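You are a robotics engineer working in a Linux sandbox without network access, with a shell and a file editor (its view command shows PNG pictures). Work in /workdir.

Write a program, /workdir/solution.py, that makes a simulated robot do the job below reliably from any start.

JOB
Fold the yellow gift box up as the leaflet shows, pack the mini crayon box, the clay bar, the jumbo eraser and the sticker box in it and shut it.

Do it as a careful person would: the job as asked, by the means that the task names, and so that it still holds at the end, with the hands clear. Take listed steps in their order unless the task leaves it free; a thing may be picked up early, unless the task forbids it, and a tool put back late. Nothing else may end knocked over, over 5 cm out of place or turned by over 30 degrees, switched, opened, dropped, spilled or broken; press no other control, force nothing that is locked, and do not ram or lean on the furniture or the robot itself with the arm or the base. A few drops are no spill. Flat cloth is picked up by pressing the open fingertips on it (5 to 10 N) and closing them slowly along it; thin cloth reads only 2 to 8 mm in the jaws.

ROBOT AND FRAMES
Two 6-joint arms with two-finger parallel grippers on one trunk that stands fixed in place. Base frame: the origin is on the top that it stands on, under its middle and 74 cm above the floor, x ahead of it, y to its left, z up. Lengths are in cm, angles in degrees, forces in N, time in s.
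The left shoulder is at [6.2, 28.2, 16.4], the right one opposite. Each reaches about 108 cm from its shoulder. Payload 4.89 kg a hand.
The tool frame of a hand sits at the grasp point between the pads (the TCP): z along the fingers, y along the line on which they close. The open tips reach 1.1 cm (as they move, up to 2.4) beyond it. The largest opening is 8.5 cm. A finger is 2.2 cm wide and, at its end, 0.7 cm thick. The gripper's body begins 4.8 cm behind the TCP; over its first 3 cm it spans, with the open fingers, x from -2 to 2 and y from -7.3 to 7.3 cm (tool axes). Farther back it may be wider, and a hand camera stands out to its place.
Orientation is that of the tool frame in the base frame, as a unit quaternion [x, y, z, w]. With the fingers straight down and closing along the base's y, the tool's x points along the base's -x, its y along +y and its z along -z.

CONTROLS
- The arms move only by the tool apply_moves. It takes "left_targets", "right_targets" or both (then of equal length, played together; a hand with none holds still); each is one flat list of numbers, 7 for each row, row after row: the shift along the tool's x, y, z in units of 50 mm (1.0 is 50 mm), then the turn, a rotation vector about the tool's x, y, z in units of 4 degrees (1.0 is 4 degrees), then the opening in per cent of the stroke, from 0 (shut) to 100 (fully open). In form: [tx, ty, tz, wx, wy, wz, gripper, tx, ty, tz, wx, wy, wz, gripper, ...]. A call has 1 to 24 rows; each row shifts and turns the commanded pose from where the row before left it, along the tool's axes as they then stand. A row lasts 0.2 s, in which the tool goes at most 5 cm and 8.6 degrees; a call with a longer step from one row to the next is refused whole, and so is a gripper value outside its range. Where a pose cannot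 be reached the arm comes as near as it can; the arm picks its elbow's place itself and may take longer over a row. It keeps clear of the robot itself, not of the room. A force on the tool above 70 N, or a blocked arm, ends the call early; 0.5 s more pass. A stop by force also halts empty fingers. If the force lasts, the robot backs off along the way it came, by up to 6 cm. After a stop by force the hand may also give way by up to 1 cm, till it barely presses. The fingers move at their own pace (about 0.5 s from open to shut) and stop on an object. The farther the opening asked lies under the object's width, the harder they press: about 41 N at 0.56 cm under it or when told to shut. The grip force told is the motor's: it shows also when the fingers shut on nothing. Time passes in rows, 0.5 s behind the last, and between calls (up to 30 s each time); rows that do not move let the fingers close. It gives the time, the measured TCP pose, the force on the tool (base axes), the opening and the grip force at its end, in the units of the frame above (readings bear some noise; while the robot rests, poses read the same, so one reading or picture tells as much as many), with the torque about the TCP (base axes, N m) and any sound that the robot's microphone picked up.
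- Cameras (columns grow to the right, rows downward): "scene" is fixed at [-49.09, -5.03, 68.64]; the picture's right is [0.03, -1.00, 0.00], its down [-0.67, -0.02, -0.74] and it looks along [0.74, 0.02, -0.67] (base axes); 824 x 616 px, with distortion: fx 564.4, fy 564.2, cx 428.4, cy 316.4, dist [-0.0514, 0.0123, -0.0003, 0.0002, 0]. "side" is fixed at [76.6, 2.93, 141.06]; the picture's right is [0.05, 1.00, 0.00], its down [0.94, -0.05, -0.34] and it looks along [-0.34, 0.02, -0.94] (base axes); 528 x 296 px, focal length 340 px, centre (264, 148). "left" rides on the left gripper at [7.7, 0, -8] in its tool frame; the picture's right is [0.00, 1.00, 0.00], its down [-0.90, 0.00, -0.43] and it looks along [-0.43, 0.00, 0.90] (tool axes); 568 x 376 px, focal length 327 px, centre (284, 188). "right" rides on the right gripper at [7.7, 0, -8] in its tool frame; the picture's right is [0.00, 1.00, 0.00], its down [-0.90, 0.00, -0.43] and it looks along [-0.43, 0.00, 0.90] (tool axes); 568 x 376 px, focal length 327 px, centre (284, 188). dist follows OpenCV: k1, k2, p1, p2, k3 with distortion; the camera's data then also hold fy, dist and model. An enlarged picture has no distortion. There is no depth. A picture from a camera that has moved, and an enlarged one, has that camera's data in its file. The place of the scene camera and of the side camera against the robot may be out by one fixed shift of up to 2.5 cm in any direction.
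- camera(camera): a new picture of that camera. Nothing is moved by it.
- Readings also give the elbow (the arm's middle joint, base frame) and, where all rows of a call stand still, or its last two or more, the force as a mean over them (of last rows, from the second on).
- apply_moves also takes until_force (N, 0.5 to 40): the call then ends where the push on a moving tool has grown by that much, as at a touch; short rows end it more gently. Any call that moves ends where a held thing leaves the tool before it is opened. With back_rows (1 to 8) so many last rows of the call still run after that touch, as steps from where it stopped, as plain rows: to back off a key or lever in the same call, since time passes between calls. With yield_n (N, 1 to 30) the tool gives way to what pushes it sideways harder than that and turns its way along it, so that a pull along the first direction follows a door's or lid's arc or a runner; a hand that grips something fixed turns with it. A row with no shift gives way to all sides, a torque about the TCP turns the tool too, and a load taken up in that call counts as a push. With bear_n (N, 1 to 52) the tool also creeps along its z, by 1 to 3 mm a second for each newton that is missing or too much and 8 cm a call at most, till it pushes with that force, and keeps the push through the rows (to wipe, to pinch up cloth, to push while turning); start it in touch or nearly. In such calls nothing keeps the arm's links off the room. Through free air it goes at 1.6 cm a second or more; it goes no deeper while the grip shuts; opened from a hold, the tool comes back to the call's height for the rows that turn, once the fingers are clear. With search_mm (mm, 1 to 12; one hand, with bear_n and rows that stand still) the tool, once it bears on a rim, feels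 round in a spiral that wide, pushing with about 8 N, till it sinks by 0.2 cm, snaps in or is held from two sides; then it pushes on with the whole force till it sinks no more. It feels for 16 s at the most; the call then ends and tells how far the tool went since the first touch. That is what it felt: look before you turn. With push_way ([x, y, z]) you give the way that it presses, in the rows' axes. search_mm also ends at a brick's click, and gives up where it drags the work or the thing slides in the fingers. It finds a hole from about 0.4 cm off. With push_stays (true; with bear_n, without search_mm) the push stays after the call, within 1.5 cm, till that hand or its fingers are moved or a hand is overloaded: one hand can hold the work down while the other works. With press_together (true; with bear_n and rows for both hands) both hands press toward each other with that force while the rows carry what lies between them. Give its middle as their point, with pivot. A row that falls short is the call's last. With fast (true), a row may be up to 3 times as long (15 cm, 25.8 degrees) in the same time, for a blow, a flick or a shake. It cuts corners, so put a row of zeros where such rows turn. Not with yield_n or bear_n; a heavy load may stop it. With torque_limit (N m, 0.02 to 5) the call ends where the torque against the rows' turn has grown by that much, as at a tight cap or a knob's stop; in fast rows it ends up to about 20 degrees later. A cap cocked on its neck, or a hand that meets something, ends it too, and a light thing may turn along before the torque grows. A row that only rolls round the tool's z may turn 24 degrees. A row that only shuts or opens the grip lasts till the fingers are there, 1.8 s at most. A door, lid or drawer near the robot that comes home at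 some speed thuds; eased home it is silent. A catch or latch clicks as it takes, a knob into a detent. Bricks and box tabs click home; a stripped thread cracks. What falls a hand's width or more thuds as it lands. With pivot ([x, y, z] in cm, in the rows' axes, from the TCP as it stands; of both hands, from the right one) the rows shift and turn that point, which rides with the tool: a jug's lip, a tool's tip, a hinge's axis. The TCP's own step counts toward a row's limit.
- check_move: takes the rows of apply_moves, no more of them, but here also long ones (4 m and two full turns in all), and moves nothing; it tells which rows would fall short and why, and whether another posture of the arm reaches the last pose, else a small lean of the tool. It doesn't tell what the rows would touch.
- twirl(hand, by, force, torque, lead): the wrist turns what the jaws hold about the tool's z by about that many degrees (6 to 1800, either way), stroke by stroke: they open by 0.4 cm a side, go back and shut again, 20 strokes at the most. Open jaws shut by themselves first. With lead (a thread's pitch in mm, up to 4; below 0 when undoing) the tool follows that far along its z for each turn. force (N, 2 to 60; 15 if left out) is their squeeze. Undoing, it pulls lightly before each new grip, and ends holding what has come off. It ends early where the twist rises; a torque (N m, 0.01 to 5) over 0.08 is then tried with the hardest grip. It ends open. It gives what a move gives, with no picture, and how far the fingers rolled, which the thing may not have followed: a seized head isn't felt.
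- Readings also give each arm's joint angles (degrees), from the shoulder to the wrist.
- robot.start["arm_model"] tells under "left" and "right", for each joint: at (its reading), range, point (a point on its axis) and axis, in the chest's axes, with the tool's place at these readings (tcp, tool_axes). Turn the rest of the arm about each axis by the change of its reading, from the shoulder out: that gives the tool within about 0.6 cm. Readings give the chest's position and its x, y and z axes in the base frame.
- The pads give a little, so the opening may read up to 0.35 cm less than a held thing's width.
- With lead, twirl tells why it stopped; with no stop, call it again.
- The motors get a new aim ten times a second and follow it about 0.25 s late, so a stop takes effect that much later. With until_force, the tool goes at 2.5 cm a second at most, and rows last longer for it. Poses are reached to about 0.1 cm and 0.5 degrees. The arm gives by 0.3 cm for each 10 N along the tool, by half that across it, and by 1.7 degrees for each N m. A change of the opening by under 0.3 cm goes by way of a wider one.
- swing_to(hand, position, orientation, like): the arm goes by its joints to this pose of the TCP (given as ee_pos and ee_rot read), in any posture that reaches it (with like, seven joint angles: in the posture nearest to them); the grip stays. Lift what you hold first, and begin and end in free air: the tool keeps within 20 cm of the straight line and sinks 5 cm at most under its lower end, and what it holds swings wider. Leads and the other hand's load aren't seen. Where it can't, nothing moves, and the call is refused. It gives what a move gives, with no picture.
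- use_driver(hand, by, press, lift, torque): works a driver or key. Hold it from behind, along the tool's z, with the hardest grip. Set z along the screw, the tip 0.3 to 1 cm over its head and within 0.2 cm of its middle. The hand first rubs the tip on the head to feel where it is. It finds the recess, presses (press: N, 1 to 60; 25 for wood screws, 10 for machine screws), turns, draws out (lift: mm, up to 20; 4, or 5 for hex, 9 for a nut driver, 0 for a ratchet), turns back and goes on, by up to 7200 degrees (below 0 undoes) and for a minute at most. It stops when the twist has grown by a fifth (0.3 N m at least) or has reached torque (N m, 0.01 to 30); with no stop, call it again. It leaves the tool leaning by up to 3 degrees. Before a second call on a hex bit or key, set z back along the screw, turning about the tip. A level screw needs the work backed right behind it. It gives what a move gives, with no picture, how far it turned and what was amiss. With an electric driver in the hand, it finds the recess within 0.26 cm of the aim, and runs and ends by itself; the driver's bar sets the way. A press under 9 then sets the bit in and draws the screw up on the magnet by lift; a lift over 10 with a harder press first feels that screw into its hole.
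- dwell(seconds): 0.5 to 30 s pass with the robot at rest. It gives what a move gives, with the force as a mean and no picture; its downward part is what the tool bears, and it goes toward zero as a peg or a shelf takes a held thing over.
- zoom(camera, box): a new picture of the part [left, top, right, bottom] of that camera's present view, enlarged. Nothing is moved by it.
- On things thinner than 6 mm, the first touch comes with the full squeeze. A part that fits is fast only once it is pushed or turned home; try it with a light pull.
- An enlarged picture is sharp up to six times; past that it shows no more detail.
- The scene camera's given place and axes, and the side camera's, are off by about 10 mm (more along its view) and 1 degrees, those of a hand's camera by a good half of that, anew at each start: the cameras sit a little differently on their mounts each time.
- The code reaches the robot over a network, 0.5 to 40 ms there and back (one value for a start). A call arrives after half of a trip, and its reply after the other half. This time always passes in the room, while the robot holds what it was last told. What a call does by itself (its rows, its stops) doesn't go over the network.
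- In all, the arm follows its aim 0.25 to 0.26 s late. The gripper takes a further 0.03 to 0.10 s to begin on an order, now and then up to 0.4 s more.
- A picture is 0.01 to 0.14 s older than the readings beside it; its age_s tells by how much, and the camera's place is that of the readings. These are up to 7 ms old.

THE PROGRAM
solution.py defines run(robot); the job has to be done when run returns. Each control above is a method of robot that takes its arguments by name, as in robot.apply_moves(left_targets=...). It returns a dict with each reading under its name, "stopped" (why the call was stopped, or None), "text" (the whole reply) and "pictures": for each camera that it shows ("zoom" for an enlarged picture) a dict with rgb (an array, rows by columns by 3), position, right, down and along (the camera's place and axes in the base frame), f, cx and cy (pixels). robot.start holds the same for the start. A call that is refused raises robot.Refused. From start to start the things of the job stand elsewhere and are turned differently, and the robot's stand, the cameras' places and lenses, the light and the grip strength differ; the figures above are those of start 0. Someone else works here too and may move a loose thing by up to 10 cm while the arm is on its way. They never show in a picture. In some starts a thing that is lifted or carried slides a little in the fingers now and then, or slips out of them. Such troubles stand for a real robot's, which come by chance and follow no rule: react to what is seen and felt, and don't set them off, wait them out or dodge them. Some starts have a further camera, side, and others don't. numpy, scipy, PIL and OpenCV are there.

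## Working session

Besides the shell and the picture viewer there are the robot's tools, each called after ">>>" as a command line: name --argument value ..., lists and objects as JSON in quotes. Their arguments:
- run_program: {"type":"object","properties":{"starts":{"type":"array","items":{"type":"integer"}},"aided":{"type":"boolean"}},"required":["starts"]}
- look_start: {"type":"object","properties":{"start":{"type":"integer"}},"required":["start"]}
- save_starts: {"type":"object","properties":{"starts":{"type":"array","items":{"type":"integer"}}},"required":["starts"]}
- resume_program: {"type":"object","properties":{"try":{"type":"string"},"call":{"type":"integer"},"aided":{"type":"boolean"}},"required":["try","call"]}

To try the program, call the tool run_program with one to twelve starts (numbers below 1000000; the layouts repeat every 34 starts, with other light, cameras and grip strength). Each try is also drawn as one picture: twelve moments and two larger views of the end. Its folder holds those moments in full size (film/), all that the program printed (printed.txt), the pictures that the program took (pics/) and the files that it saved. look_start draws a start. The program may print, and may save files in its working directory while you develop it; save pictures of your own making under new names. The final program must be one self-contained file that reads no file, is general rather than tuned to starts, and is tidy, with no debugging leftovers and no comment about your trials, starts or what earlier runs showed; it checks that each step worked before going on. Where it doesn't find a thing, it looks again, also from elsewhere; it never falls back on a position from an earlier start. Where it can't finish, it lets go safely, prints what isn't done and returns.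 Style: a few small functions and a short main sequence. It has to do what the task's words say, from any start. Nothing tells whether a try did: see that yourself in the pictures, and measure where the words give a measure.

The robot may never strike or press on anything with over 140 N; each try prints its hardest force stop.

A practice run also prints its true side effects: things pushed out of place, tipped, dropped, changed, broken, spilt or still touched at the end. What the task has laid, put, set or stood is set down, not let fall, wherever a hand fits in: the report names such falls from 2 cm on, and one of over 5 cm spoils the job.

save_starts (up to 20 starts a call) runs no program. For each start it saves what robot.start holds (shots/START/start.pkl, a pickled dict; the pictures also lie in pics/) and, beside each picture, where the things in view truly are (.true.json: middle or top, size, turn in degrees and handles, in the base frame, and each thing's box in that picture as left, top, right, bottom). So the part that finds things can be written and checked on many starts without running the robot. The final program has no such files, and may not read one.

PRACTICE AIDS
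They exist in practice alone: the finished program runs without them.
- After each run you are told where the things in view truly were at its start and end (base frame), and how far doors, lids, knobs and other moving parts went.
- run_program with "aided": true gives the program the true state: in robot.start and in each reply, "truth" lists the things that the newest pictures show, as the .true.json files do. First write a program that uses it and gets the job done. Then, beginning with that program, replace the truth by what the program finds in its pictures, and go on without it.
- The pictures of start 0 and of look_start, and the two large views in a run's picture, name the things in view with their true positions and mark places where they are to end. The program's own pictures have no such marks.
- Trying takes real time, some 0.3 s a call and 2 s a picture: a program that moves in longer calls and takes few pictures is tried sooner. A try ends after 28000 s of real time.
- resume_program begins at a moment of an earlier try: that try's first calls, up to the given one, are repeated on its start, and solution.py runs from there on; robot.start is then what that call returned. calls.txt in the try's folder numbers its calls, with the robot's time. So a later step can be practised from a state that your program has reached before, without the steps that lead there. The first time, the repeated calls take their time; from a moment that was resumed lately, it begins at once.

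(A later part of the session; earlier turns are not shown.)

>>> run_program --starts '[158,159,161,162,166,169,136,154,156,157,164,168]' --aided false

```text
start 158: the program ran to its end; ended at 879 s after 442 calls; force stops 0; side effects: none; picture: runs/079_start158/film.png
truly, at the start (base frame, cm): yellow gift box middle [12.9, 12.0, 0.2], turned 108.0 degrees; mini crayon box middle [49.1, -1.1, 1.3], turned -66.0 degrees; yellow gift box inside top [12.7, 12.0, 0.3], turned 108.0 degrees; clay bar middle [52.8, -9.3, 1.3], turned -66.0 degrees; jumbo eraser middle [42.1, -4.2, 1.2], turned -66.0 degrees; sticker box middle [45.7, -12.4, 1.3], turned -66.0 degrees; yellow gift box inner wall middle [27.2, 16.6, 0.2], turned to 0.0 degrees (shut 90.0, open 0.0); blue goods tray middle [47.5, -6.7, 0.6], turned -66.0 degrees; yellow gift box wall top middle [24.7, 15.7, 0.2], turned to -0.0 degrees (shut 90.0, open 0.0); yellow gift box front wall middle [22.0, 14.9, 0.2], turned to -0.0 degrees (shut 90.0, open 0.0); yellow gift box left front ear middle [25.5, 4.4, 0.2], turned to -0.0 degrees (shut 90.0, open 0.0); yellow gift box right front ear middle [18.9, 25.5, 0.2], turned to -0.0 degrees (shut 90.0, open 0.0)
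truly, at the end (base frame, cm): yellow gift box middle [26.0, 7.7, 0.2], turned 64.0 degrees; mini crayon box middle [24.2, 11.6, 1.2], turned -116.0 degrees; yellow gift box inside top [25.8, 7.8, 0.3], turned 64.0 degrees; clay bar middle [25.9, 2.9, 1.2], turned -117.0 degrees; jumbo eraser middle [20.5, 5.6, 1.1], turned -117.0 degrees; sticker box middle [29.8, 9.1, 1.2], turned -117.0 degrees; yellow gift box right side middle [29.8, 15.5, 2.6], turned to 90.1 degrees (shut 90.0, open 0.0); yellow gift box right lid wing middle [29.2, 15.2, 3.1], turned to 90.7 degrees (shut 90.0, open 0.0); yellow gift box right front ear middle [34.7, 9.8, 2.6], turned to 89.6 degrees (shut 90.0, open 0.0); yellow gift box right back ear middle [22.5, 16.1, 2.5], turned to 89.4 degrees (shut 90.0, open 0.0); yellow gift box wall top middle [32.1, 4.7, 4.9], turned to 93.4 degrees (shut 90.0, open 0.0); yellow gift box lid middle [25.4, 8.0, 4.9], turned to 92.7 degrees (shut 90.0, open 0.0); yellow gift box lid flap middle [31.4, 5.0, 3.0], turned to 86.9 degrees (shut 90.0, open 0.0); yellow gift box front wall middle [32.4, 4.5, 2.6], turned to 89.4 degrees (shut 90.0, open 0.0); yellow gift box inner wall middle [31.8, 4.8, 2.5], turned to 85.8 degrees (shut 90.0, open 0.0); yellow gift box back wall middle [19.5, 10.9, 2.6], turned to 87.3 degrees (shut 90.0, open 0.0)
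truly, parts that move: yellow gift box inner wall turns from 90 (shut) to 0 (open) degrees: 0 at the start, -3.1 to 110.3 on the way, 85.8 at the end; yellow gift box wall top turns from 90 (shut) to 0 (open) degrees: -0 at the start, -0 to 97.5 on the way, 93.4 at the end; yellow gift box front wall turns from 90 (shut) to 0 (open) degrees: -0 at the start, -0.1 to 90.5 on the way, 89.4 at the end; yellow gift box left front ear turns from 90 (shut) to 0 (open) degrees: -0 at the start, -52.2 to 144.8 on the way, 89.6 at the end; yellow gift box right front ear turns from 90 (shut) to 0 (open) degrees: -0 at the start, -51.4 to 141.8 on the way, 89.6 at the end; yellow gift box right side turns from 90 (shut) to 0 (open) degrees: 0 at the start, 0 to 152.5 on the way, 90.1 at the end; yellow gift box left side turns from 90 (shut) to 0 (open) degrees: 0 at the start, 0 to 152.8 on the way, 89.6 at the end; yellow gift box left back ear turns from 90 (shut) to 0 (open) degrees: 0 at the start, -52.2 to 152.4 on the way, 89.4 at the end
The box is folded, packed and shut.

start 159: the program ran to its end; ended at 911 s after 463 calls; force stops 0; side effects: none; picture: runs/079_start159/film.png
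truly, at the start (base frame, cm): yellow gift box middle [8.2, 16.1, 0.2], turned 152.0 degrees; mini crayon box middle [26.8, -1.3, 1.3], turned -6.0 degrees; yellow gift box inside top [8.1, 15.9, 0.3], turned 152.0 degrees; clay bar middle [35.7, -2.4, 1.3], turned -6.0 degrees; jumbo eraser middle [25.9, -9.0, 1.2], turned -6.0 degrees; sticker box middle [34.9, -10.0, 1.3], turned -6.0 degrees; blue goods tray middle [30.9, -5.5, 0.6], turned -6.0 degrees
truly, at the end (base frame, cm): yellow gift box middle [13.5, 14.8, 0.2], turned 62.0 degrees; mini crayon box middle [12.0, 18.6, 1.2], turned -118.0 degrees; yellow gift box inside top [13.3, 14.9, 0.3], turned 62.0 degrees; clay bar middle [13.3, 9.9, 1.2], turned -118.0 degrees; jumbo eraser middle [8.1, 12.7, 1.1], turned -117.0 degrees; sticker box middle [17.9, 16.2, 1.2], turned -119.0 degrees; yellow gift box right side middle [17.5, 22.5, 2.6], turned to 90.1 degrees (shut 90.0, open 0.0); yellow gift box right lid wing middle [16.9, 22.2, 3.2], turned to 93.0 degrees (shut 90.0, open 0.0); yellow gift box wall top middle [19.6, 11.7, 4.9], turned to 93.7 degrees (shut 90.0, open 0.0); yellow gift box front wall middle [19.9, 11.5, 2.6], turned to 89.4 degrees (shut 90.0, open 0.0); yellow gift box lid flap middle [18.8, 12.1, 3.1], turned to 87.4 degrees (shut 90.0, open 0.0); yellow gift box inner wall middle [19.2, 11.8, 2.5], turned to 85.5 degrees (shut 90.0, open 0.0); yellow gift box lid middle [12.9, 15.2, 5.0], turned to 92.1 degrees (shut 90.0, open 0.0); yellow gift box right back ear middle [10.2, 23.3, 2.5], turned to 89.4 degrees (shut 90.0, open 0.0); yellow gift box left front ear middle [16.9, 6.6, 2.6], turned to 89.6 degrees (shut 90.0, open 0.0); blue goods tray middle [30.9, -5.5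, 0.6], turned -6.0 degrees
truly, parts that move: yellow gift box left front ear turns from 90 (shut) to 0 (open) degrees: -0 at the start, -48.1 to 141 on the way, 89.6 at the end; yellow gift box inner wall turns from 90 (shut) to 0 (open) degrees: 0 at the start, -2 to 117.5 on the way, 85.5 at the end; yellow gift box wall top turns from 90 (shut) to 0 (open) degrees: -0 at the start, -0.1 to 97.8 on the way, 93.7 at the end; yellow gift box front wall turns from 90 (shut) to 0 (open) degrees: -0 at the start, -0.1 to 90.6 on the way, 89.4 at the end; yellow gift box left side turns from 90 (shut) to 0 (open) degrees: 0 at the start, 0 to 151.6 on the way, 89.6 at the end; yellow gift box left back ear turns from 90 (shut) to 0 (open) degrees: 0 at the start, -48 to 156.9 on the way, 89.4 at the end; yellow gift box left lid wing turns from 90 (shut) to 0 (open) degrees: 0 at the start, 0 to 157.4 on the way, 91.5 at the end; yellow gift box back wall turns from 90 (shut) to 0 (open) degrees: -0 at the start, -1.3 to 87.3 on the way, 87.3 at the end
The box is folded, packed and shut.

start 161: the program ran to its end; ended at 908 s after 450 calls; force stops 0; side effects: none; picture: runs/079_start161/film.png
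truly, at the start (base frame, cm): yellow gift box middle [15.9, 13.1, 0.2], turned 156.0 degrees; mini crayon box middle [30.5, -12.2, 1.3], turned 63.0 degrees; yellow gift box inside top [15.8, 12.9, 0.3], turned 156.0 degrees; clay bar middle [34.6, -4.1, 1.3], turned 63.0 degrees; jumbo eraser middle [37.4, -15.7, 1.2], turned 63.0 degrees; sticker box middle [41.5, -7.6, 1.3], turned 63.0 degrees; yellow gift box left front ear middle [30.0, 17.4, 0.2], turned to -0.0 degrees (shut 90.0, open 0.0); blue goods tray middle [35.9, -9.8, 0.6], turned 63.0 degrees; yellow gift box left side middle [26.0, 8.5, 0.2], turned to 0.0 degrees (shut 90.0, open 0.0)
truly, at the end (base frame, cm): yellow gift box middle [18.8, 11.1, 0.2], turned 66.0 degrees; mini crayon box middle [16.9, 14.7, 1.2], turned -113.0 degrees; yellow gift box inside top [18.7, 11.1, 0.3], turned 66.0 degrees; clay bar middle [18.8, 6.3, 1.2], turned -113.0 degrees; jumbo eraser middle [13.9, 8.4, 1.1], turned -113.0 degrees; sticker box middle [22.6, 12.9, 1.2], turned -113.0 degrees; yellow gift box right front ear middle [27.4, 13.6, 2.6], turned to 89.6 degrees (shut 90.0, open 0.0); yellow gift box right side middle [22.3, 19.0, 2.6], turned to 90.1 degrees (shut 90.0, open 0.0); yellow gift box right lid wing middle [21.7, 18.8, 3.1], turned to 89.1 degrees (shut 90.0, open 0.0); yellow gift box wall top middle [25.1, 8.3, 4.9], turned to 94.3 degrees (shut 90.0, open 0.0); yellow gift box front wall middle [25.4, 8.2, 2.6], turned to 89.4 degrees (shut 90.0, open 0.0); yellow gift box lid flap middle [24.3, 8.7, 2.9], turned to 86.7 degrees (shut 90.0, open 0.0); yellow gift box inner wall middle [24.8, 8.5, 2.5], turned to 84.8 degrees (shut 90.0, open 0.0); yellow gift box lid middle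 [18.2, 11.4, 4.9], turned to 92.9 degrees (shut 90.0, open 0.0); yellow gift box right back ear middle [15.0, 19.3, 2.5], turned to 89.4 degrees (shut 90.0, open 0.0); blue goods tray middle [35.9, -9.7, 0.6], turned 64.0 degrees
truly, parts that move: yellow gift box left front ear turns from 90 (shut) to 0 (open) degrees: -0 at the start, -53.8 to 140.5 on the way, 89.6 at the end; yellow gift box left side turns from 90 (shut) to 0 (open) degrees: 0 at the start, 0 to 153.2 on the way, 89.9 at the end; yellow gift box inner wall turns from 90 (shut) to 0 (open) degrees: 0 at the start, -3.4 to 109.3 on the way, 84.8 at the end; yellow gift box wall top turns from 90 (shut) to 0 (open) degrees: -0 at the start, -0 to 97.5 on the way, 94.3 at the end; yellow gift box front wall turns from 90 (shut) to 0 (open) degrees: -0 at the start, -0.1 to 90.5 on the way, 89.4 at the end; yellow gift box right front ear turns from 90 (shut) to 0 (open) degrees: -0 at the start, -32.5 to 142.3 on the way, 89.6 at the end; yellow gift box left back ear turns from 90 (shut) to 0 (open) degrees: 0 at the start, -53.8 to 160.4 on the way, 89.4 at the end; yellow gift box left lid wing turns from 90 (shut) to 0 (open) degrees: 0 at the start, 0 to 152.3 on the way, 88.2 at the end
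The box is folded, packed and shut.

start 162: the program ran to its end; ended at 907 s after 457 calls; force stops 0; side effects: none; picture: runs/079_start162/film.png
truly, at the start (base frame, cm): yellow gift box middle [14.9, 18.6, 0.2], turned 120.0 degrees; mini crayon box middle [33.9, -10.0, 1.3], turned 111.0 degrees; yellow gift box inside top [14.8, 18.5, 0.3], turned 120.0 degrees; clay bar middle [30.7, -1.6, 1.3], turned 111.0 degrees; jumbo eraser middle [41.1, -7.3, 1.2], turned 111.0 degrees; sticker box middle [37.9, 1.1, 1.3], turned 111.0 degrees; yellow gift box inner wall middle [27.9, 26.2, 0.2], turned to -0.0 degrees (shut 90.0, open 0.0); yellow gift box wall top middle [25.6, 24.8, 0.2], turned to -0.0 degrees (shut 90.0, open 0.0); yellow gift box left front ear middle [28.9, 14.0, 0.2], turned to -0.0 degrees (shut 90.0, open 0.0); blue goods tray middle [35.7, -4.5, 0.6], turned 111.0 degrees; yellow gift box front wall middle [23.2, 23.4, 0.2], turned to -0.0 degrees (shut 90.0, open 0.0); yellow gift box right front ear middle [17.8, 33.0, 0.2], turned to -0.0 degrees (shut 90.0, open 0.0)
truly, at the end (base frame, cm): yellow gift box middle [15.6, 13.5, 0.2], turned 63.0 degrees; mini crayon box middle [14.0, 17.0, 1.2], turned 63.0 degrees; yellow gift box inside top [15.4, 13.6, 0.3], turned 63.0 degrees; clay bar middle [15.2, 8.8, 1.2], turned 63.0 degrees; jumbo eraser middle [10.6, 11.0, 1.1], turned 63.0 degrees; sticker box middle [19.5, 15.1, 1.2], turned 63.0 degrees; yellow gift box right front ear middle [24.3, 15.5, 2.6], turned to 89.6 degrees (shut 90.0, open 0.0); yellow gift box right side middle [19.5, 21.2, 2.6], turned to 90.0 degrees (shut 90.0, open 0.0); yellow gift box right lid wing middle [18.9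, 20.9, 3.1], turned to 93.4 degrees (shut 90.0, open 0.0); yellow gift box wall top middle [21.7, 10.4, 5.0], turned to 90.5 degrees (shut 90.0, open 0.0); yellow gift box front wall middle [22.0, 10.2, 2.6], turned to 89.4 degrees (shut 90.0, open 0.0); yellow gift box lid flap middle [20.9, 10.8, 2.9], turned to 86.7 degrees (shut 90.0, open 0.0); yellow gift box inner wall middle [21.3, 10.6, 2.6], turned to 88.6 degrees (shut 90.0, open 0.0); yellow gift box lid middle [14.9, 13.8, 4.9], turned to 92.9 degrees (shut 90.0, open 0.0); yellow gift box right back ear middle [12.2, 21.9, 2.6], turned to 89.4 degrees (shut 90.0, open 0.0); yellow gift box left front ear middle [19.1, 5.3, 2.5], turned to 89.6 degrees (shut 90.0, open 0.0)
truly, parts that move: yellow gift box inner wall turns from 90 (shut) to 0 (open) degrees: -0 at the start, -3.1 to 109.4 on the way, 88.6 at the end; yellow gift box wall top turns from 90 (shut) to 0 (open) degrees: -0 at the start, -0 to 97.5 on the way, 90.5 at the end; yellow gift box left front ear turns from 90 (shut) to 0 (open) degrees: -0 at the start, -27.9 to 138.9 on the way, 89.6 at the end; yellow gift box front wall turns from 90 (shut) to 0 (open) degrees: -0 at the start, -0.1 to 90.6 on the way, 89.4 at the end; yellow gift box right front ear turns from 90 (shut) to 0 (open) degrees: -0 at the start, -36.8 to 137.9 on the way, 89.6 at the end; yellow gift box left side turns from 90 (shut) to 0 (open) degrees: 0 at the start, 0 to 146.7 on the way, 90.7 at the end; yellow gift box right side turns from 90 (shut) to 0 (open) degrees: 0 at the start, 0 to 148.8 on the way, 90 at the end; yellow gift box left back ear turns from 90 (shut) to 0 (open) degrees: 0 at the start, -27.9 to 154.7 on the way, 89.5 at the end
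The box is folded, packed and shut.

start 166: the program ran to its end; ended at 913 s after 460 calls; force stops 0; side effects: none; picture: runs/079_start166/film.png
truly, at the start (base frame, cm): yellow gift box middle [11.1, 23.8, 0.2], turned 121.0 degrees; mini crayon box middle [22.9, 6.0, 1.3], turned -55.0 degrees; yellow gift box inside top [10.9, 23.7, 0.3], turned 121.0 degrees; clay bar middle [28.1, -1.4, 1.3], turned -55.0 degrees; jumbo eraser middle [16.6, 1.5, 1.2], turned -55.0 degrees; sticker box middle [21.8, -5.8, 1.3], turned -55.0 degrees; blue goods tray middle [22.5, 0.1, 0.6], turned -55.0 degrees; yellow gift box left front ear middle [25.1, 19.3, 0.2], turned to -0.0 degrees (shut 90.0, open 0.0)
truly, at the end (base frame, cm): yellow gift box middle [6.7, 18.1, 0.2], turned 62.0 degrees; mini crayon box middle [4.8, 21.7, 1.2], turned -117.0 degrees; yellow gift box inside top [6.6, 18.1, 0.3], turned 62.0 degrees; clay bar middle [6.1, 13.3, 1.2], turned -117.0 degrees; jumbo eraser middle [1.3, 15.7, 1.1], turned -117.0 degrees; sticker box middle [10.6, 19.4, 1.2], turned -118.0 degrees; yellow gift box right front ear middle [15.4, 19.9, 2.5], turned to 89.6 degrees (shut 90.0, open 0.0); yellow gift box wall top middle [12.8, 14.9, 5.0], turned to 88.7 degrees (shut 90.0, open 0.0); yellow gift box right side middle [10.7, 25.7, 2.6], turned to 90.4 degrees (shut 90.0, open 0.0); yellow gift box right lid wing middle [10.1, 25.5, 3.1], turned to 90.2 degrees (shut 90.0, open 0.0); yellow gift box front wall middle [13.1, 14.7, 2.6], turned to 89.4 degrees (shut 90.0, open 0.0); yellow gift box inner wall middle [12.4, 15.1, 2.6], turned to 90.5 degrees (shut 90.0, open 0.0); yellow gift box lid flap middle [12.0,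 15.3, 2.8], turned to 86.3 degrees (shut 90.0, open 0.0); blue goods tray middle [22.4, 0.1, 0.6], turned -54.0 degrees; yellow gift box lid middle [6.1, 18.4, 4.9], turned to 93.3 degrees (shut 90.0, open 0.0); yellow gift box left front ear middle [10.1, 9.8, 2.6], turned to 89.6 degrees (shut 90.0, open 0.0)
truly, parts that move: yellow gift box left front ear turns from 90 (shut) to 0 (open) degrees: -0 at the start, -47.1 to 142.9 on the way, 89.6 at the end; yellow gift box inner wall turns from 90 (shut) to 0 (open) degrees: -0 at the start, -0 to 124.5 on the way, 90.5 at the end; yellow gift box wall top turns from 90 (shut) to 0 (open) degrees: -0 at the start, -0 to 90.5 on the way, 88.7 at the end; yellow gift box front wall turns from 90 (shut) to 0 (open) degrees: -0 at the start, -0.1 to 90.6 on the way, 89.4 at the end; yellow gift box right front ear turns from 90 (shut) to 0 (open) degrees: -0 at the start, -38.7 to 139.6 on the way, 89.6 at the end; yellow gift box left side turns from 90 (shut) to 0 (open) degrees: 0 at the start, 0 to 151.4 on the way, 89.3 at the end; yellow gift box right side turns from 90 (shut) to 0 (open) degrees: 0 at the start, 0 to 149.3 on the way, 90.4 at the end; yellow gift box left back ear turns from 90 (shut) to 0 (open) degrees: 0 at the start, -47.1 to 151.3 on the way, 89.4 at the end
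The box is folded, packed and shut.

start 169: the program ran to its end; ended at 914 s after 467 calls; force stops 0; side effects: none; picture: runs/079_start169/film.png
truly, at the start (base frame, cm): yellow gift box middle [6.9, 19.4, 0.2], turned 129.0 degrees; mini crayon box middle [26.7, 0.4, 1.3], turned -68.0 degrees; yellow gift box inside top [6.8, 19.3, 0.3], turned 129.0 degrees; clay bar middle [30.1, -7.9, 1.3], turned -68.0 degrees; jumbo eraser middle [19.5, -2.5, 1.2], turned -68.0 degrees; sticker box middle [23.0, -10.9, 1.3], turned -68.0 degrees; blue goods tray middle [25.0, -5.2, 0.6], turned -68.0 degrees
truly, at the end (base frame, cm): yellow gift box middle [9.0, 16.9, 0.2], turned 62.0 degrees; mini crayon box middle [7.4, 20.6, 1.2], turned -118.0 degrees; yellow gift box inside top [8.9, 17.0, 0.3], turned 62.0 degrees; clay bar middle [9.0, 11.9, 1.2], turned -118.0 degrees; jumbo eraser middle [3.6, 14.5, 1.1], turned -118.0 degrees; sticker box middle [12.9, 18.0, 1.2], turned -118.0 degrees; yellow gift box right front ear middle [17.7, 18.8, 2.5], turned to 89.6 degrees (shut 90.0, open 0.0); yellow gift box right side middle [13.0, 24.6, 2.6], turned to 90.1 degrees (shut 90.0, open 0.0); yellow gift box right lid wing middle [12.4, 24.4, 3.2], turned to 90.8 degrees (shut 90.0, open 0.0); yellow gift box wall top middle [15.1, 13.8, 4.9], turned to 92.5 degrees (shut 90.0, open 0.0); yellow gift box front wall middle [15.4, 13.6, 2.6], turned to 89.4 degrees (shut 90.0, open 0.0); yellow gift box lid flap middle [14.4, 14.1, 3.1], turned to 87.3 degrees (shut 90.0, open 0.0); yellow gift box inner wall middle [14.8, 13.9, 2.6], turned to 86.7 degrees (shut 90.0, open 0.0); yellow gift box lid middle [8.4, 17.3, 5.0],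 turned to 92.2 degrees (shut 90.0, open 0.0); yellow gift box left front ear middle [12.4, 8.7, 2.6], turned to 89.6 degrees (shut 90.0, open 0.0); yellow gift box right back ear middle [5.7, 25.4, 2.5], turned to 89.4 degrees (shut 90.0, open 0.0)
truly, parts that move: yellow gift box inner wall turns from 90 (shut) to 0 (open) degrees: 0 at the start, -2.7 to 114.5 on the way, 86.7 at the end; yellow gift box left front ear turns from 90 (shut) to 0 (open) degrees: -0 at the start, -51.9 to 141.1 on the way, 89.6 at the end; yellow gift box wall top turns from 90 (shut) to 0 (open) degrees: -0 at the start, -0 to 97.7 on the way, 92.5 at the end; yellow gift box front wall turns from 90 (shut) to 0 (open) degrees: -0 at the start, -0.2 to 90.6 on the way, 89.4 at the end; yellow gift box left side turns from 90 (shut) to 0 (open) degrees: 0 at the start, 0 to 152.7 on the way, 89.7 at the end; yellow gift box right front ear turns from 90 (shut) to 0 (open) degrees: -0 at the start, -59.6 to 140.4 on the way, 89.6 at the end; yellow gift box left back ear turns from 90 (shut) to 0 (open) degrees: 0 at the start, -51.9 to 154.2 on the way, 89.4 at the end; yellow gift box left lid wing turns from 90 (shut) to 0 (open) degrees: 0 at the start, 0 to 153.4 on the way, 88.9 at the end
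The box is folded, packed and shut.

start 136: the program ran to its end; ended at 871 s after 436 calls; force stops 0; side effects: none; picture: runs/079_start136/film.png
truly, at the start (base frame, cm): yellow gift box middle [23.7, 21.0, 0.2], turned 111.0 degrees; mini crayon box middle [53.6, -15.7, 1.3], turned -178.0 degrees; yellow gift box inside top [23.5, 21.0, 0.3], turned 111.0 degrees; clay bar middle [44.6, -16.0, 1.3], turned -178.0 degrees; jumbo eraser middle [53.3, -8.0, 1.2], turned -178.0 degrees; sticker box middle [44.3, -8.3, 1.3], turned -178.0 degrees; blue goods tray middle [48.9, -12.2, 0.6], turned -178.0 degrees; yellow gift box inner wall middle [37.7, 26.3, 0.2], turned to -0.0 degrees (shut 90.0, open 0.0); yellow gift box wall top middle [35.2, 25.4, 0.2], turned to -0.0 degrees (shut 90.0, open 0.0); yellow gift box left front ear middle [36.7, 14.1, 0.2], turned to -0.0 degrees (shut 90.0, open 0.0); yellow gift box front wall middle [32.6, 24.4, 0.2], turned to -0.0 degrees (shut 90.0, open 0.0); yellow gift box right front ear middle [28.9, 34.8, 0.2], turned to -0.0 degrees (shut 90.0, open 0.0)
truly, at the end (base frame, cm): yellow gift box middle [25.5, 7.5, 0.2], turned 69.0 degrees; mini crayon box middle [23.6, 11.0, 1.2], turned 69.0 degrees; yellow gift box inside top [25.3, 7.6, 0.3], turned 69.0 degrees; clay bar middle [25.8, 2.6, 1.2], turned 69.0 degrees; jumbo eraser middle [20.4, 4.6, 1.1], turned 69.0 degrees; sticker box middle [28.8, 9.6, 1.2], turned 69.0 degrees; yellow gift box right side middle [28.6, 15.6, 2.6], turned to 90.3 degrees (shut 90.0, open 0.0); yellow gift box right lid wing middle [27.9, 15.2, 2.9], turned to 93.4 degrees (shut 90.0, open 0.0); yellow gift box right front ear middle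 [33.9, 10.4, 2.5], turned to 89.6 degrees (shut 90.0, open 0.0); yellow gift box wall top middle [31.9, 5.0, 4.9], turned to 94.3 degrees (shut 90.0, open 0.0); yellow gift box right back ear middle [21.2, 15.5, 2.5], turned to 89.4 degrees (shut 90.0, open 0.0); yellow gift box front wall middle [32.2, 4.9, 2.6], turned to 89.4 degrees (shut 90.0, open 0.0); yellow gift box inner wall middle [31.5, 5.2, 2.5], turned to 84.8 degrees (shut 90.0, open 0.0); yellow gift box lid flap middle [31.1, 5.3, 2.6], turned to 85.3 degrees (shut 90.0, open 0.0); yellow gift box lid middle [24.8, 7.8, 4.7], turned to 94.3 degrees (shut 90.0, open 0.0); yellow gift box back wall middle [18.7, 10.1, 2.6], turned to 87.5 degrees (shut 90.0, open 0.0)
truly, parts that move: yellow gift box inner wall turns from 90 (shut) to 0 (open) degrees: -0 at the start, -1.8 to 110.2 on the way, 84.8 at the end; yellow gift box wall top turns from 90 (shut) to 0 (open) degrees: -0 at the start, -0 to 97.4 on the way, 94.3 at the end; yellow gift box left front ear turns from 90 (shut) to 0 (open) degrees: -0 at the start, -27.9 to 139.8 on the way, 89.6 at the end; yellow gift box front wall turns from 90 (shut) to 0 (open) degrees: -0 at the start, -0.1 to 90.6 on the way, 89.4 at the end; yellow gift box right front ear turns from 90 (shut) to 0 (open) degrees: -0 at the start, -46.6 to 140.9 on the way, 89.6 at the end; yellow gift box right side turns from 90 (shut) to 0 (open) degrees: 0 at the start, 0 to 151.2 on the way, 90.3 at the end; yellow gift box left side turns from 90 (shut) to 0 (open) degrees: 0 at the start, 0 to 146.7 on the way, 89.7 at the end; yellow gift box back wall turns from 90 (shut) to 0 (open) degrees: -0 at the start, -1.6 to 87.5 on the way, 87.5 at the end
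The box is folded, packed and shut.

start 154: the program ran to its end; ended at 898 s after 447 calls; force stops 0; side effects: none; picture: runs/079_start154/film.png
truly, at the start (base frame, cm): yellow gift box middle [14.7, 17.9, 0.2], turned 98.0 degrees; mini crayon box middle [31.3, -10.0, 1.3], turned 6.0 degrees; yellow gift box inside top [14.5, 17.8, 0.3], turned 98.0 degrees; clay bar middle [40.2, -9.1, 1.3], turned 6.0 degrees; jumbo eraser middle [32.0, -17.7, 1.2], turned 6.0 degrees; sticker box middle [41.0, -16.8, 1.3], turned 6.0 degrees; blue goods tray middle [36.1, -13.2, 0.6], turned 6.0 degrees; yellow gift box inner wall middle [29.5, 20.1, 0.2], turned to 0.0 degrees (shut 90.0, open 0.0); yellow gift box wall top middle [26.8, 19.7, 0.2], turned to -0.0 degrees (shut 90.0, open 0.0); yellow gift box front wall middle [24.1, 19.3, 0.2], turned to -0.0 degrees (shut 90.0, open 0.0)
truly, at the end (base frame, cm): yellow gift box middle [23.2, 8.8, 0.2], turned 69.0 degrees; mini crayon box middle [21.2, 12.2, 1.2], turned -111.0 degrees; yellow gift box inside top [23.1, 8.9, 0.3], turned 69.0 degrees; clay bar middle [23.5, 4.0, 1.2], turned -111.0 degrees; jumbo eraser middle [18.2, 5.8, 1.1], turned -112.0 degrees; sticker box middle [27.3, 10.4, 1.2], turned -111.0 degrees; yellow gift box right side middle [26.3, 16.9, 2.6], turned to 90.3 degrees (shut 90.0, open 0.0); yellow gift box right front ear middle [31.7, 11.7, 2.5], turned to 89.6 degrees (shut 90.0, open 0.0); yellow gift box right lid wing middle [25.8, 16.6, 3.0], turned to 89.1 degrees (shut 90.0, open 0.0); yellow gift box wall top middle [29.6, 6.3, 4.9], turned to 93.5 degrees (shut 90.0, open 0.0); yellow gift box front wall middle [29.9, 6.2, 2.6],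 turned to 89.4 degrees (shut 90.0, open 0.0); yellow gift box lid flap middle [28.8, 6.6, 2.8], turned to 86.2 degrees (shut 90.0, open 0.0); yellow gift box inner wall middle [29.2, 6.5, 2.5], turned to 85.6 degrees (shut 90.0, open 0.0); yellow gift box right back ear middle [19.0, 16.8, 2.5], turned to 89.4 degrees (shut 90.0, open 0.0); yellow gift box lid middle [22.6, 9.1, 4.9], turned to 93.4 degrees (shut 90.0, open 0.0); blue goods tray middle [36.0, -13.3, 0.6], turned 6.0 degrees
truly, parts that move: yellow gift box inner wall turns from 90 (shut) to 0 (open) degrees: 0 at the start, -1.5 to 111.7 on the way, 85.6 at the end; yellow gift box wall top turns from 90 (shut) to 0 (open) degrees: -0 at the start, -0 to 97.3 on the way, 93.5 at the end; yellow gift box front wall turns from 90 (shut) to 0 (open) degrees: -0 at the start, -0.1 to 90.5 on the way, 89.4 at the end; yellow gift box right front ear turns from 90 (shut) to 0 (open) degrees: -0 at the start, -51.4 to 143.5 on the way, 89.6 at the end; yellow gift box left front ear turns from 90 (shut) to 0 (open) degrees: -0 at the start, -52.8 to 141.4 on the way, 89.6 at the end; yellow gift box right side turns from 90 (shut) to 0 (open) degrees: 0 at the start, 0 to 152.6 on the way, 90.3 at the end; yellow gift box left side turns from 90 (shut) to 0 (open) degrees: 0 at the start, 0 to 152.9 on the way, 89.8 at the end; yellow gift box left back ear turns from 90 (shut) to 0 (open) degrees: 0 at the start, -52.8 to 159.3 on the way, 89.4 at the end
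The box is folded, packed and shut.

start 156: the program ran to its end; ended at 917 s after 459 calls; force stops 0; side effects: none; picture: runs/079_start156/film.png
truly, at the start (base frame, cm): yellow gift box middle [3.0, 22.3, 0.2], turned 145.0 degrees; mini crayon box middle [32.1, -12.4, 1.3], turned 143.0 degrees; yellow gift box inside top [2.9, 22.1, 0.3], turned 145.0 degrees; clay bar middle [24.9, -6.9, 1.3], turned 143.0 degrees; jumbo eraser middle [36.7, -6.2, 1.2], turned 143.0 degrees; sticker box middle [29.6, -0.8, 1.3], turned 143.0 degrees
truly, at the end (base frame, cm): yellow gift box middle [13.4, 14.9, 0.2], turned 62.0 degrees; mini crayon box middle [12.0, 18.7, 1.2], turned 61.0 degrees; yellow gift box inside top [13.3, 15.0, 0.3], turned 62.0 degrees; clay bar middle [13.2, 10.2, 1.2], turned 62.0 degrees; jumbo eraser middle [8.1, 12.9, 1.1], turned 62.0 degrees; sticker box middle [17.3, 16.0, 1.2], turned 62.0 degrees; yellow gift box right side middle [17.4, 22.6, 2.6], turned to 90.2 degrees (shut 90.0, open 0.0); yellow gift box right lid wing middle [16.9, 22.4, 3.1], turned to 89.1 degrees (shut 90.0, open 0.0); yellow gift box wall top middle [19.5, 11.8, 4.9], turned to 93.4 degrees (shut 90.0, open 0.0); yellow gift box front wall middle [19.8, 11.6, 2.6], turned to 89.4 degrees (shut 90.0, open 0.0); yellow gift box lid flap middle [18.8, 12.2, 2.9], turned to 86.6 degrees (shut 90.0, open 0.0); yellow gift box inner wall middle [19.2, 12.0, 2.5], turned to 85.7 degrees (shut 90.0, open 0.0); yellow gift box lid middle [12.8, 15.3, 4.9], turned to 93.0 degrees (shut 90.0, open 0.0); yellow gift box right back ear middle [10.1, 23.4, 2.5], turned to 89.4 degrees (shut 90.0, open 0.0); yellow gift box left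 front ear middle [16.8, 6.7, 2.6], turned to 89.6 degrees (shut 90.0, open 0.0); blue goods tray middle [30.8, -6.6, 0.6], turned 143.0 degrees
truly, parts that move: yellow gift box left front ear turns from 90 (shut) to 0 (open) degrees: -0 at the start, -25.7 to 141.2 on the way, 89.6 at the end; yellow gift box inner wall turns from 90 (shut) to 0 (open) degrees: 0 at the start, -0.6 to 111.2 on the way, 85.7 at the end; yellow gift box wall top turns from 90 (shut) to 0 (open) degrees: -0 at the start, -0.1 to 97.5 on the way, 93.4 at the end; yellow gift box left side turns from 90 (shut) to 0 (open) degrees: 0 at the start, 0 to 145.4 on the way, 89.6 at the end; yellow gift box front wall turns from 90 (shut) to 0 (open) degrees: -0 at the start, -0.8 to 90.6 on the way, 89.4 at the end; yellow gift box left back ear turns from 90 (shut) to 0 (open) degrees: 0 at the start, -25.7 to 156 on the way, 89.4 at the end; yellow gift box left lid wing turns from 90 (shut) to 0 (open) degrees: 0 at the start, 0 to 153.6 on the way, 88.6 at the end; yellow gift box back wall turns from 90 (shut) to 0 (open) degrees: -0 at the start, -1.5 to 87.9 on the way, 87.4 at the end
The box is folded, packed and shut.

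start 157: the program ran to its end; ended at 929 s after 471 calls; force stops 0; side effects: none; picture: runs/079_start157/film.png
truly, at the start (base frame, cm): yellow gift box middle [18.2, 24.7, 0.2], turned 143.0 degrees; mini crayon box middle [35.0, -3.7, 1.3], turned -54.0 degrees; yellow gift box inside top [18.1, 24.6, 0.3], turned 143.0 degrees; clay bar middle [40.3, -11.0, 1.3], turned -54.0 degrees; jumbo eraser middle [28.8, -8.1, 1.2], turned -54.0 degrees; sticker box middle [34.0, -15.5, 1.3], turned -54.0 degrees; yellow gift box left front ear middle [32.9, 25.9, 0.2], turned to -0.0 degrees (shut 90.0, open 0.0); yellow gift box inner wall middle [27.2, 36.8, 0.2], turned to -0.0 degrees (shut 90.0, open 0.0)
truly, at the end (base frame, cm): yellow gift box middle [19.7, 11.3, 0.2], turned 62.0 degrees; mini crayon box middle [17.9, 15.2, 1.2], turned -118.0 degrees; yellow gift box inside top [19.5, 11.4, 0.3], turned 62.0 degrees; clay bar middle [19.4, 6.4, 1.2], turned -118.0 degrees; jumbo eraser middle [14.3, 9.1, 1.1], turned -118.0 degrees; sticker box middle [23.5, 12.6, 1.2], turned -118.0 degrees; yellow gift box right front ear middle [28.4, 13.2, 2.5], turned to 89.6 degrees (shut 90.0, open 0.0); yellow gift box right side middle [23.7, 19.0, 2.6], turned to 90.2 degrees (shut 90.0, open 0.0); yellow gift box right lid wing middle [23.1, 18.8, 3.1], turned to 88.0 degrees (shut 90.0, open 0.0); yellow gift box wall top middle [25.7, 8.1, 5.0], turned to 89.4 degrees (shut 90.0, open 0.0); yellow gift box front wall middle [26.0, 8.0, 2.6], turned to 89.4 degrees (shut 90.0, open 0.0); yellow gift box lid flap middle [25.0, 8.5, 2.9], turned to 86.6 degrees (shut 90.0, open 0.0); yellow gift box inner wall middle [25.4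, 8.3, 2.6], turned to 89.8 degrees (shut 90.0, open 0.0); yellow gift box right back ear middle [16.4, 19.8, 2.5], turned to 89.4 degrees (shut 90.0, open 0.0); yellow gift box lid middle [19.0, 11.7, 4.9], turned to 93.0 degrees (shut 90.0, open 0.0); blue goods tray middle [34.5, -9.5, 0.6], turned -55.0 degrees
truly, parts that move: yellow gift box left front ear turns from 90 (shut) to 0 (open) degrees: -0 at the start, -45.6 to 140.9 on the way, 89.6 at the end; yellow gift box inner wall turns from 90 (shut) to 0 (open) degrees: -0 at the start, -0 to 123.6 on the way, 89.8 at the end; yellow gift box wall top turns from 90 (shut) to 0 (open) degrees: -0 at the start, -0 to 91.1 on the way, 89.4 at the end; yellow gift box front wall turns from 90 (shut) to 0 (open) degrees: -0 at the start, -0 to 90.7 on the way, 89.4 at the end; yellow gift box left side turns from 90 (shut) to 0 (open) degrees: 0 at the start, 0 to 151 on the way, 89.3 at the end; yellow gift box left back ear turns from 90 (shut) to 0 (open) degrees: 0 at the start, -45.6 to 153.6 on the way, 89.4 at the end; yellow gift box right front ear turns from 90 (shut) to 0 (open) degrees: -0 at the start, -40.1 to 141.4 on the way, 89.6 at the end; yellow gift box back wall turns from 90 (shut) to 0 (open) degrees: -0 at the start, -1.9 to 87.5 on the way, 87.4 at the end
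The box is folded, packed and shut.

start 164: the program ran to its end; ended at 917 s after 461 calls; force stops 0; side effects: none; picture: runs/079_start164/film.png
truly, at the start (base frame, cm): yellow gift box middle [13.5, 19.2, 0.2], turned 143.0 degrees; mini crayon box middle [45.1, -0.7, 1.3], turned -98.0 degrees; yellow gift box inside top [13.4, 19.1, 0.3], turned 143.0 degrees; clay bar middle [43.9, -9.6, 1.3], turned -98.0 degrees; jumbo eraser middle [37.5, 0.3, 1.2], turned -98.0 degrees; sticker box middle [36.3, -8.6, 1.3], turned -98.0 degrees; blue goods tray middle [40.9, -4.7, 0.6], turned -98.0 degrees
truly, at the end (base frame, cm): yellow gift box middle [19.6, 11.6, 0.2], turned 62.0 degrees; mini crayon box middle [18.2, 15.0, 1.2], turned 62.0 degrees; yellow gift box inside top [19.4, 11.7, 0.3], turned 62.0 degrees; clay bar middle [19.1, 6.7, 1.2], turned 61.0 degrees; jumbo eraser middle [14.2, 9.3, 1.1], turned 62.0 degrees; sticker box middle [23.3, 12.9, 1.2], turned 61.0 degrees; yellow gift box right front ear middle [28.3, 13.5, 2.6], turned to 89.6 degrees (shut 90.0, open 0.0); yellow gift box right side middle [23.6, 19.3, 2.6], turned to 90.1 degrees (shut 90.0, open 0.0); yellow gift box right lid wing middle [23.0, 19.1, 3.0], turned to 90.4 degrees (shut 90.0, open 0.0); yellow gift box wall top middle [25.6, 8.4, 4.9], turned to 93.6 degrees (shut 90.0, open 0.0); yellow gift box front wall middle [25.9, 8.3, 2.6], turned to 89.4 degrees (shut 90.0, open 0.0); yellow gift box lid flap middle [24.9, 8.8, 2.8], turned to 86.2 degrees (shut 90.0, open 0.0); yellow gift box inner wall middle [25.3, 8.6, 2.5], turned to 85.6 degrees (shut 90.0, open 0.0); yellow gift box right back ear middle [16.3, 20.1, 2.5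], turned to 89.4 degrees (shut 90.0, open 0.0); yellow gift box lid middle [18.9, 11.9, 4.9], turned to 93.4 degrees (shut 90.0, open 0.0); yellow gift box left front ear middle [23.0, 3.3, 2.6], turned to 89.6 degrees (shut 90.0, open 0.0)
truly, parts that move: yellow gift box left front ear turns from 90 (shut) to 0 (open) degrees: -0 at the start, -40.9 to 141.9 on the way, 89.6 at the end; yellow gift box inner wall turns from 90 (shut) to 0 (open) degrees: -0 at the start, -4.4 to 110.7 on the way, 85.6 at the end; yellow gift box wall top turns from 90 (shut) to 0 (open) degrees: -0 at the start, -0.1 to 97.4 on the way, 93.6 at the end; yellow gift box front wall turns from 90 (shut) to 0 (open) degrees: -0 at the start, -0.1 to 90.5 on the way, 89.4 at the end; yellow gift box left side turns from 90 (shut) to 0 (open) degrees: 0 at the start, 0 to 149.8 on the way, 89.6 at the end; yellow gift box right front ear turns from 90 (shut) to 0 (open) degrees: -0 at the start, -43.9 to 139.7 on the way, 89.6 at the end; yellow gift box left back ear turns from 90 (shut) to 0 (open) degrees: 0 at the start, -40.8 to 153.8 on the way, 89.4 at the end; yellow gift box left lid wing turns from 90 (shut) to 0 (open) degrees: 0 at the start, 0 to 155.2 on the way, 90.1 at the end
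The box is folded, packed and shut.

start 168: the program ran to its end; ended at 892 s after 448 calls; force stops 0; side effects: none; picture: runs/079_start168/film.png
truly, at the start (base frame, cm): yellow gift box middle [22.5, 18.0, 0.2], turned 156.0 degrees; mini crayon box middle [44.0, -8.1, 1.3], turned -140.0 degrees; yellow gift box inside top [22.4, 17.9, 0.3], turned 156.0 degrees; clay bar middle [37.1, -13.9, 1.3], turned -140.0 degrees; jumbo eraser middle [39.1, -2.2, 1.2], turned -140.0 degrees; sticker box middle [32.2, -8.0, 1.3], turned -140.0 degrees; yellow gift box left front ear middle [36.6, 22.3, 0.2], turned to -0.0 degrees (shut 90.0, open 0.0); yellow gift box left side middle [32.6, 13.4, 0.2], turned to 0.0 degrees (shut 90.0, open 0.0); yellow gift box inner wall middle [28.7, 31.7, 0.2], turned to -0.0 degrees (shut 90.0, open 0.0); yellow gift box wall top middle [27.6, 29.2, 0.2], turned to -0.0 degrees (shut 90.0, open 0.0); yellow gift box front wall middle [26.5, 26.7, 0.2], turned to -0.0 degrees (shut 90.0, open 0.0); yellow gift box left back ear middle [28.6, 4.8, 0.2], turned to 0.0 degrees (shut 90.0, open 0.0); blue goods tray middle [38.2, -8.2, 0.6], turned -140.0 degrees
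truly, at the end (base frame, cm): yellow gift box middle [19.1, 11.1, 0.2], turned 65.0 degrees; mini crayon box middle [17.5, 14.7, 1.2], turned 65.0 degrees; yellow gift box inside top [18.9, 11.2, 0.3], turned 65.0 degrees; clay bar middle [18.9, 6.2, 1.2], turned 66.0 degrees; jumbo eraser middle [13.8, 8.2, 1.1], turned 66.0 degrees; sticker box middle [22.8, 12.7, 1.2], turned 65.0 degrees; yellow gift box right front ear middle [27.7, 13.4, 2.6], turned to 89.6 degrees (shut 90.0, open 0.0); yellow gift box right side middle [22.7, 19.0, 2.6], turned to 89.8 degrees (shut 90.0, open 0.0); yellow gift box right lid wing middle [22.1, 18.7, 3.1], turned to 90.5 degrees (shut 90.0, open 0.0); yellow gift box wall top middle [25.3, 8.2, 4.9], turned to 92.7 degrees (shut 90.0, open 0.0); yellow gift box front wall middle [25.6, 8.1, 2.6], turned to 89.4 degrees (shut 90.0, open 0.0); yellow gift box lid flap middle [24.5, 8.6, 2.8], turned to 86.4 degrees (shut 90.0, open 0.0); yellow gift box inner wall middle [24.9, 8.4, 2.6], turned to 86.5 degrees (shut 90.0, open 0.0); yellow gift box lid middle [18.4, 11.4, 4.9], turned to 93.2 degrees (shut 90.0, open 0.0); yellow gift box right back ear middle [15.4, 19.4, 2.6], turned to 89.4 degrees (shut 90.0, open 0.0); yellow gift box left front ear middle [22.8, 3.0, 2.6], turned to 89.6 degrees (shut 90.0, open 0.0)
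truly, parts that move: yellow gift box left front ear turns from 90 (shut) to 0 (open) degrees: -0 at the start, -39.9 to 138.9 on the way, 89.6 at the end; yellow gift box left side turns from 90 (shut) to 0 (open) degrees: 0 at the start, 0 to 149.5 on the way, 89.6 at the end; yellow gift box inner wall turns from 90 (shut) to 0 (open) degrees: -0 at the start, -1.5 to 109.7 on the way, 86.5 at the end; yellow gift box wall top turns from 90 (shut) to 0 (open) degrees: -0 at the start, -2.3 to 97.4 on the way, 92.7 at the end; yellow gift box front wall turns from 90 (shut) to 0 (open) degrees: -0 at the start, -2.1 to 90.6 on the way, 89.4 at the end; yellow gift box left back ear turns from 90 (shut) to 0 (open) degrees: 0 at the start, -39.9 to 158 on the way, 89.4 at the end; yellow gift box right front ear turns from 90 (shut) to 0 (open) degrees: -0 at the start, -37.3 to 140.1 on the way, 89.6 at the end; yellow gift box right side turns from 90 (shut) to 0 (open) degrees: 0 at the start, 0 to 148.9 on the way, 89.8 at the end
The box is folded, packed and shut.
```

```bash
cd /workdir; rm -rf src_079; cp -r src src_079; cmp solution.py solution_079.py; sed -n 20,30p runs/070_start10/calls.txt; grep -n -e '^\*' -e FAIL runs/069_start29/log.txt | tail -9 | cut -c1-120
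```

```text
20 24.5 s apply_moves
21 26.4 s apply_moves
22 27.8 s apply_moves
23 27.8 s camera
24 27.8 s camera
25 27.8 s camera
26 28.9 s apply_moves
27 30.5 s apply_moves
28 32.4 s apply_moves
29 33.4 s dwell
30 33.4 s camera
87:* tip the box back @ 342 732s
92:* pack the mini crayon box @ 357 753s
94:FAIL ['pack:846', 'carry:832', 'need:27'] Trouble('a finger lands beside the mini crayon box on something')
97:* pack the mini crayon box @ 372 770s
99:FAIL ['pack:846', 'carry:832', 'need:27'] Trouble('a finger lands beside the mini crayon box on something')
102:* pack the mini crayon box @ 387 786s
104:FAIL ['pack:846', 'carry:832', 'need:27'] Trouble('a finger lands beside the mini crayon box on something')
107:* pack the mini crayon box @ 402 804s
109:FAIL ['pack:846', 'carry:832', 'need:27'] Trouble('a finger lands beside the mini crayon box on something')
```

View /workdir/runs/079_start157/film.png

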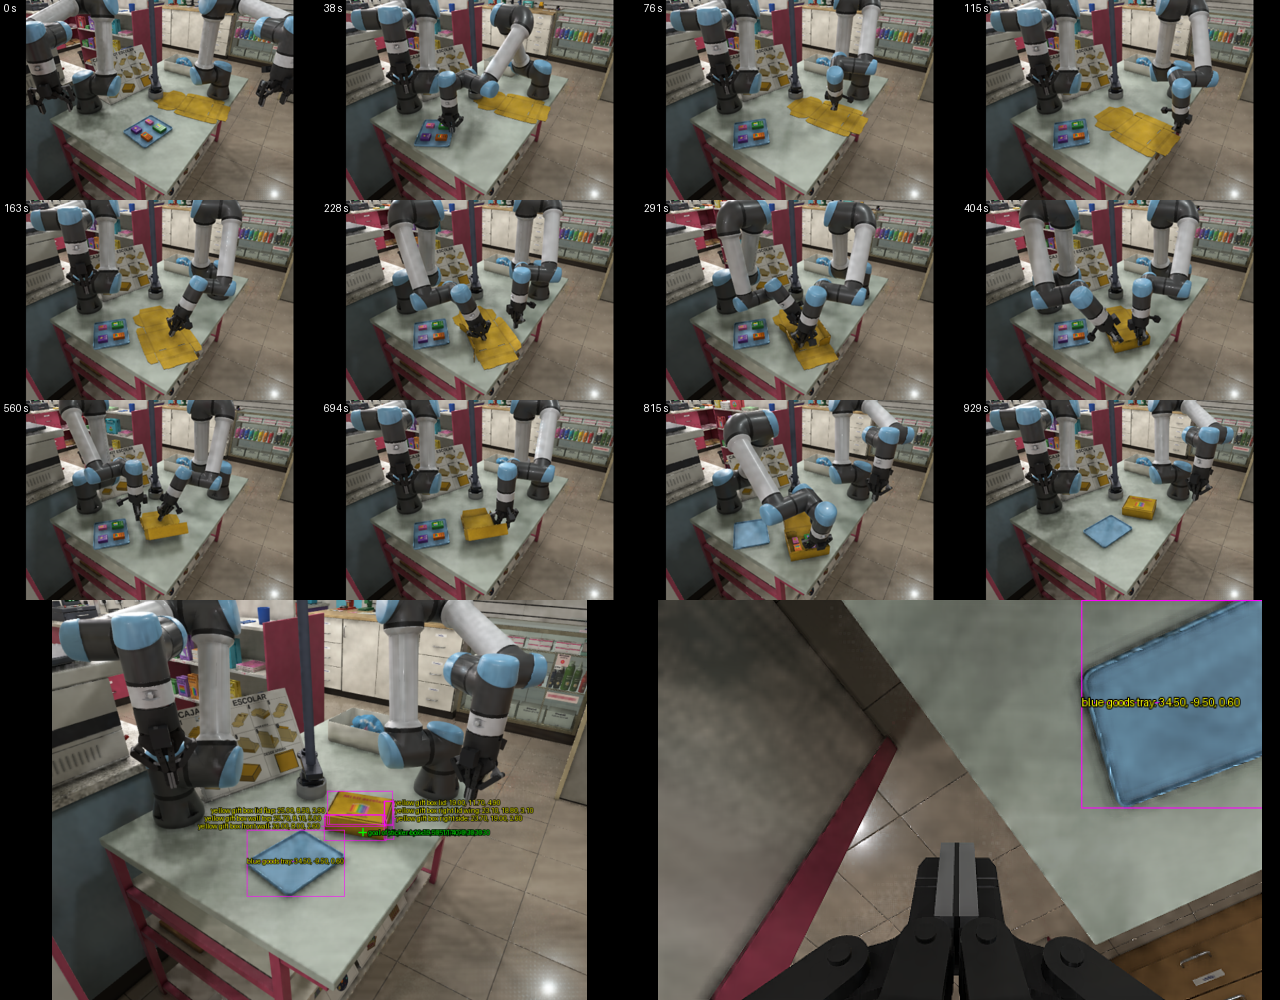

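>>> resume_program --try "070_start10" --call 26 --aided false

```text
start 10: the program ran to its end; ended at 992 s after 487 calls; force stops 0; side effects: none; picture: runs/080_start10/film.png
truly, at the start (base frame, cm): yellow gift box middle [7.6, 17.4, 0.2], turned 174.0 degrees; mini crayon box middle [33.1, -0.1, 1.3], turned 116.0 degrees; yellow gift box inside top [7.6, 17.2, 0.3], turned 174.0 degrees; clay bar middle [29.1, 8.0, 1.3], turned 116.0 degrees; jumbo eraser middle [40.0, 3.3, 1.2], turned 116.0 degrees; sticker box middle [36.0, 11.4, 1.3], turned 116.0 degrees; blue goods tray middle [34.4, 5.6, 0.6], turned 116.0 degrees; yellow gift box left back ear middle [17.6, 6.7, 0.2], turned to 0.0 degrees (shut 90.0, open 0.0); yellow gift box left side middle [18.6, 16.2, 0.2], turned to 0.0 degrees (shut 90.0, open 0.0); yellow gift box left lid wing middle [15.6, -2.5, 0.2], turned to 0.0 degrees (shut 90.0, open 0.0); yellow gift box left front ear middle [19.6, 25.9, 0.2], turned to -0.0 degrees (shut 90.0, open 0.0)
truly, at the end (base frame, cm): yellow gift box middle [9.1, 17.0, 0.2], turned 62.0 degrees; mini crayon box middle [7.9, 20.7, 1.2], turned 63.0 degrees; yellow gift box inside top [8.9, 17.1, 0.3], turned 62.0 degrees; clay bar middle [9.0, 12.1, 1.2], turned 62.0 degrees; jumbo eraser middle [3.8, 14.8, 1.1], turned 62.0 degrees; sticker box middle [13.3, 18.3, 1.2], turned 61.0 degrees; blue goods tray middle [34.5, 5.5, 0.6], turned 116.0 degrees; yellow gift box right side middle [13.1, 24.7, 2.6], turned to 90.2 degrees (shut 90.0, open 0.0); yellow gift box wall top middle [15.1, 13.9, 5.0], turned to 88.2 degrees (shut 90.0, open 0.0); yellow gift box right lid wing middle [12.4, 24.4, 3.0], turned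 to 92.6 degrees (shut 90.0, open 0.0); yellow gift box front wall middle [15.4, 13.7, 2.6], turned to 89.4 degrees (shut 90.0, open 0.0); yellow gift box inner wall middle [14.8, 14.0, 2.6], turned to 90.9 degrees (shut 90.0, open 0.0); yellow gift box lid flap middle [14.4, 14.2, 2.7], turned to 85.7 degrees (shut 90.0, open 0.0); yellow gift box lid middle [8.4, 17.4, 4.8], turned to 94.0 degrees (shut 90.0, open 0.0); yellow gift box left front ear middle [12.5, 8.8, 2.6], turned to 89.6 degrees (shut 90.0, open 0.0); yellow gift box right back ear middle [5.8, 25.5, 2.5], turned to 89.4 degrees (shut 90.0, open 0.0)
truly, parts that move: yellow gift box left back ear turns from 90 (shut) to 0 (open) degrees: 0 at the start, -48.2 to 159.4 on the way, 89.5 at the end; yellow gift box left side turns from 90 (shut) to 0 (open) degrees: 0 at the start, 0 to 151.7 on the way, 89.5 at the end; yellow gift box left lid wing turns from 90 (shut) to 0 (open) degrees: 0 at the start, 0 to 159.5 on the way, 92.6 at the end; yellow gift box left front ear turns from 90 (shut) to 0 (open) degrees: -0 at the start, -48.3 to 142.8 on the way, 89.6 at the end; yellow gift box inner wall turns from 90 (shut) to 0 (open) degrees: 0 at the start, -0.4 to 124.7 on the way, 90.9 at the end; yellow gift box wall top turns from 90 (shut) to 0 (open) degrees: -0 at the start, -0.8 to 89.9 on the way, 88.2 at the end; yellow gift box front wall turns from 90 (shut) to 0 (open) degrees: -0 at the start, -2.3 to 90.6 on the way, 89.4 at the end; yellow gift box lid turns from 90 (shut) to 0 (open) degrees: 0 at the start, -0.3 to 94 on the way, 94 at the end
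The box is folded, packed and shut.
```

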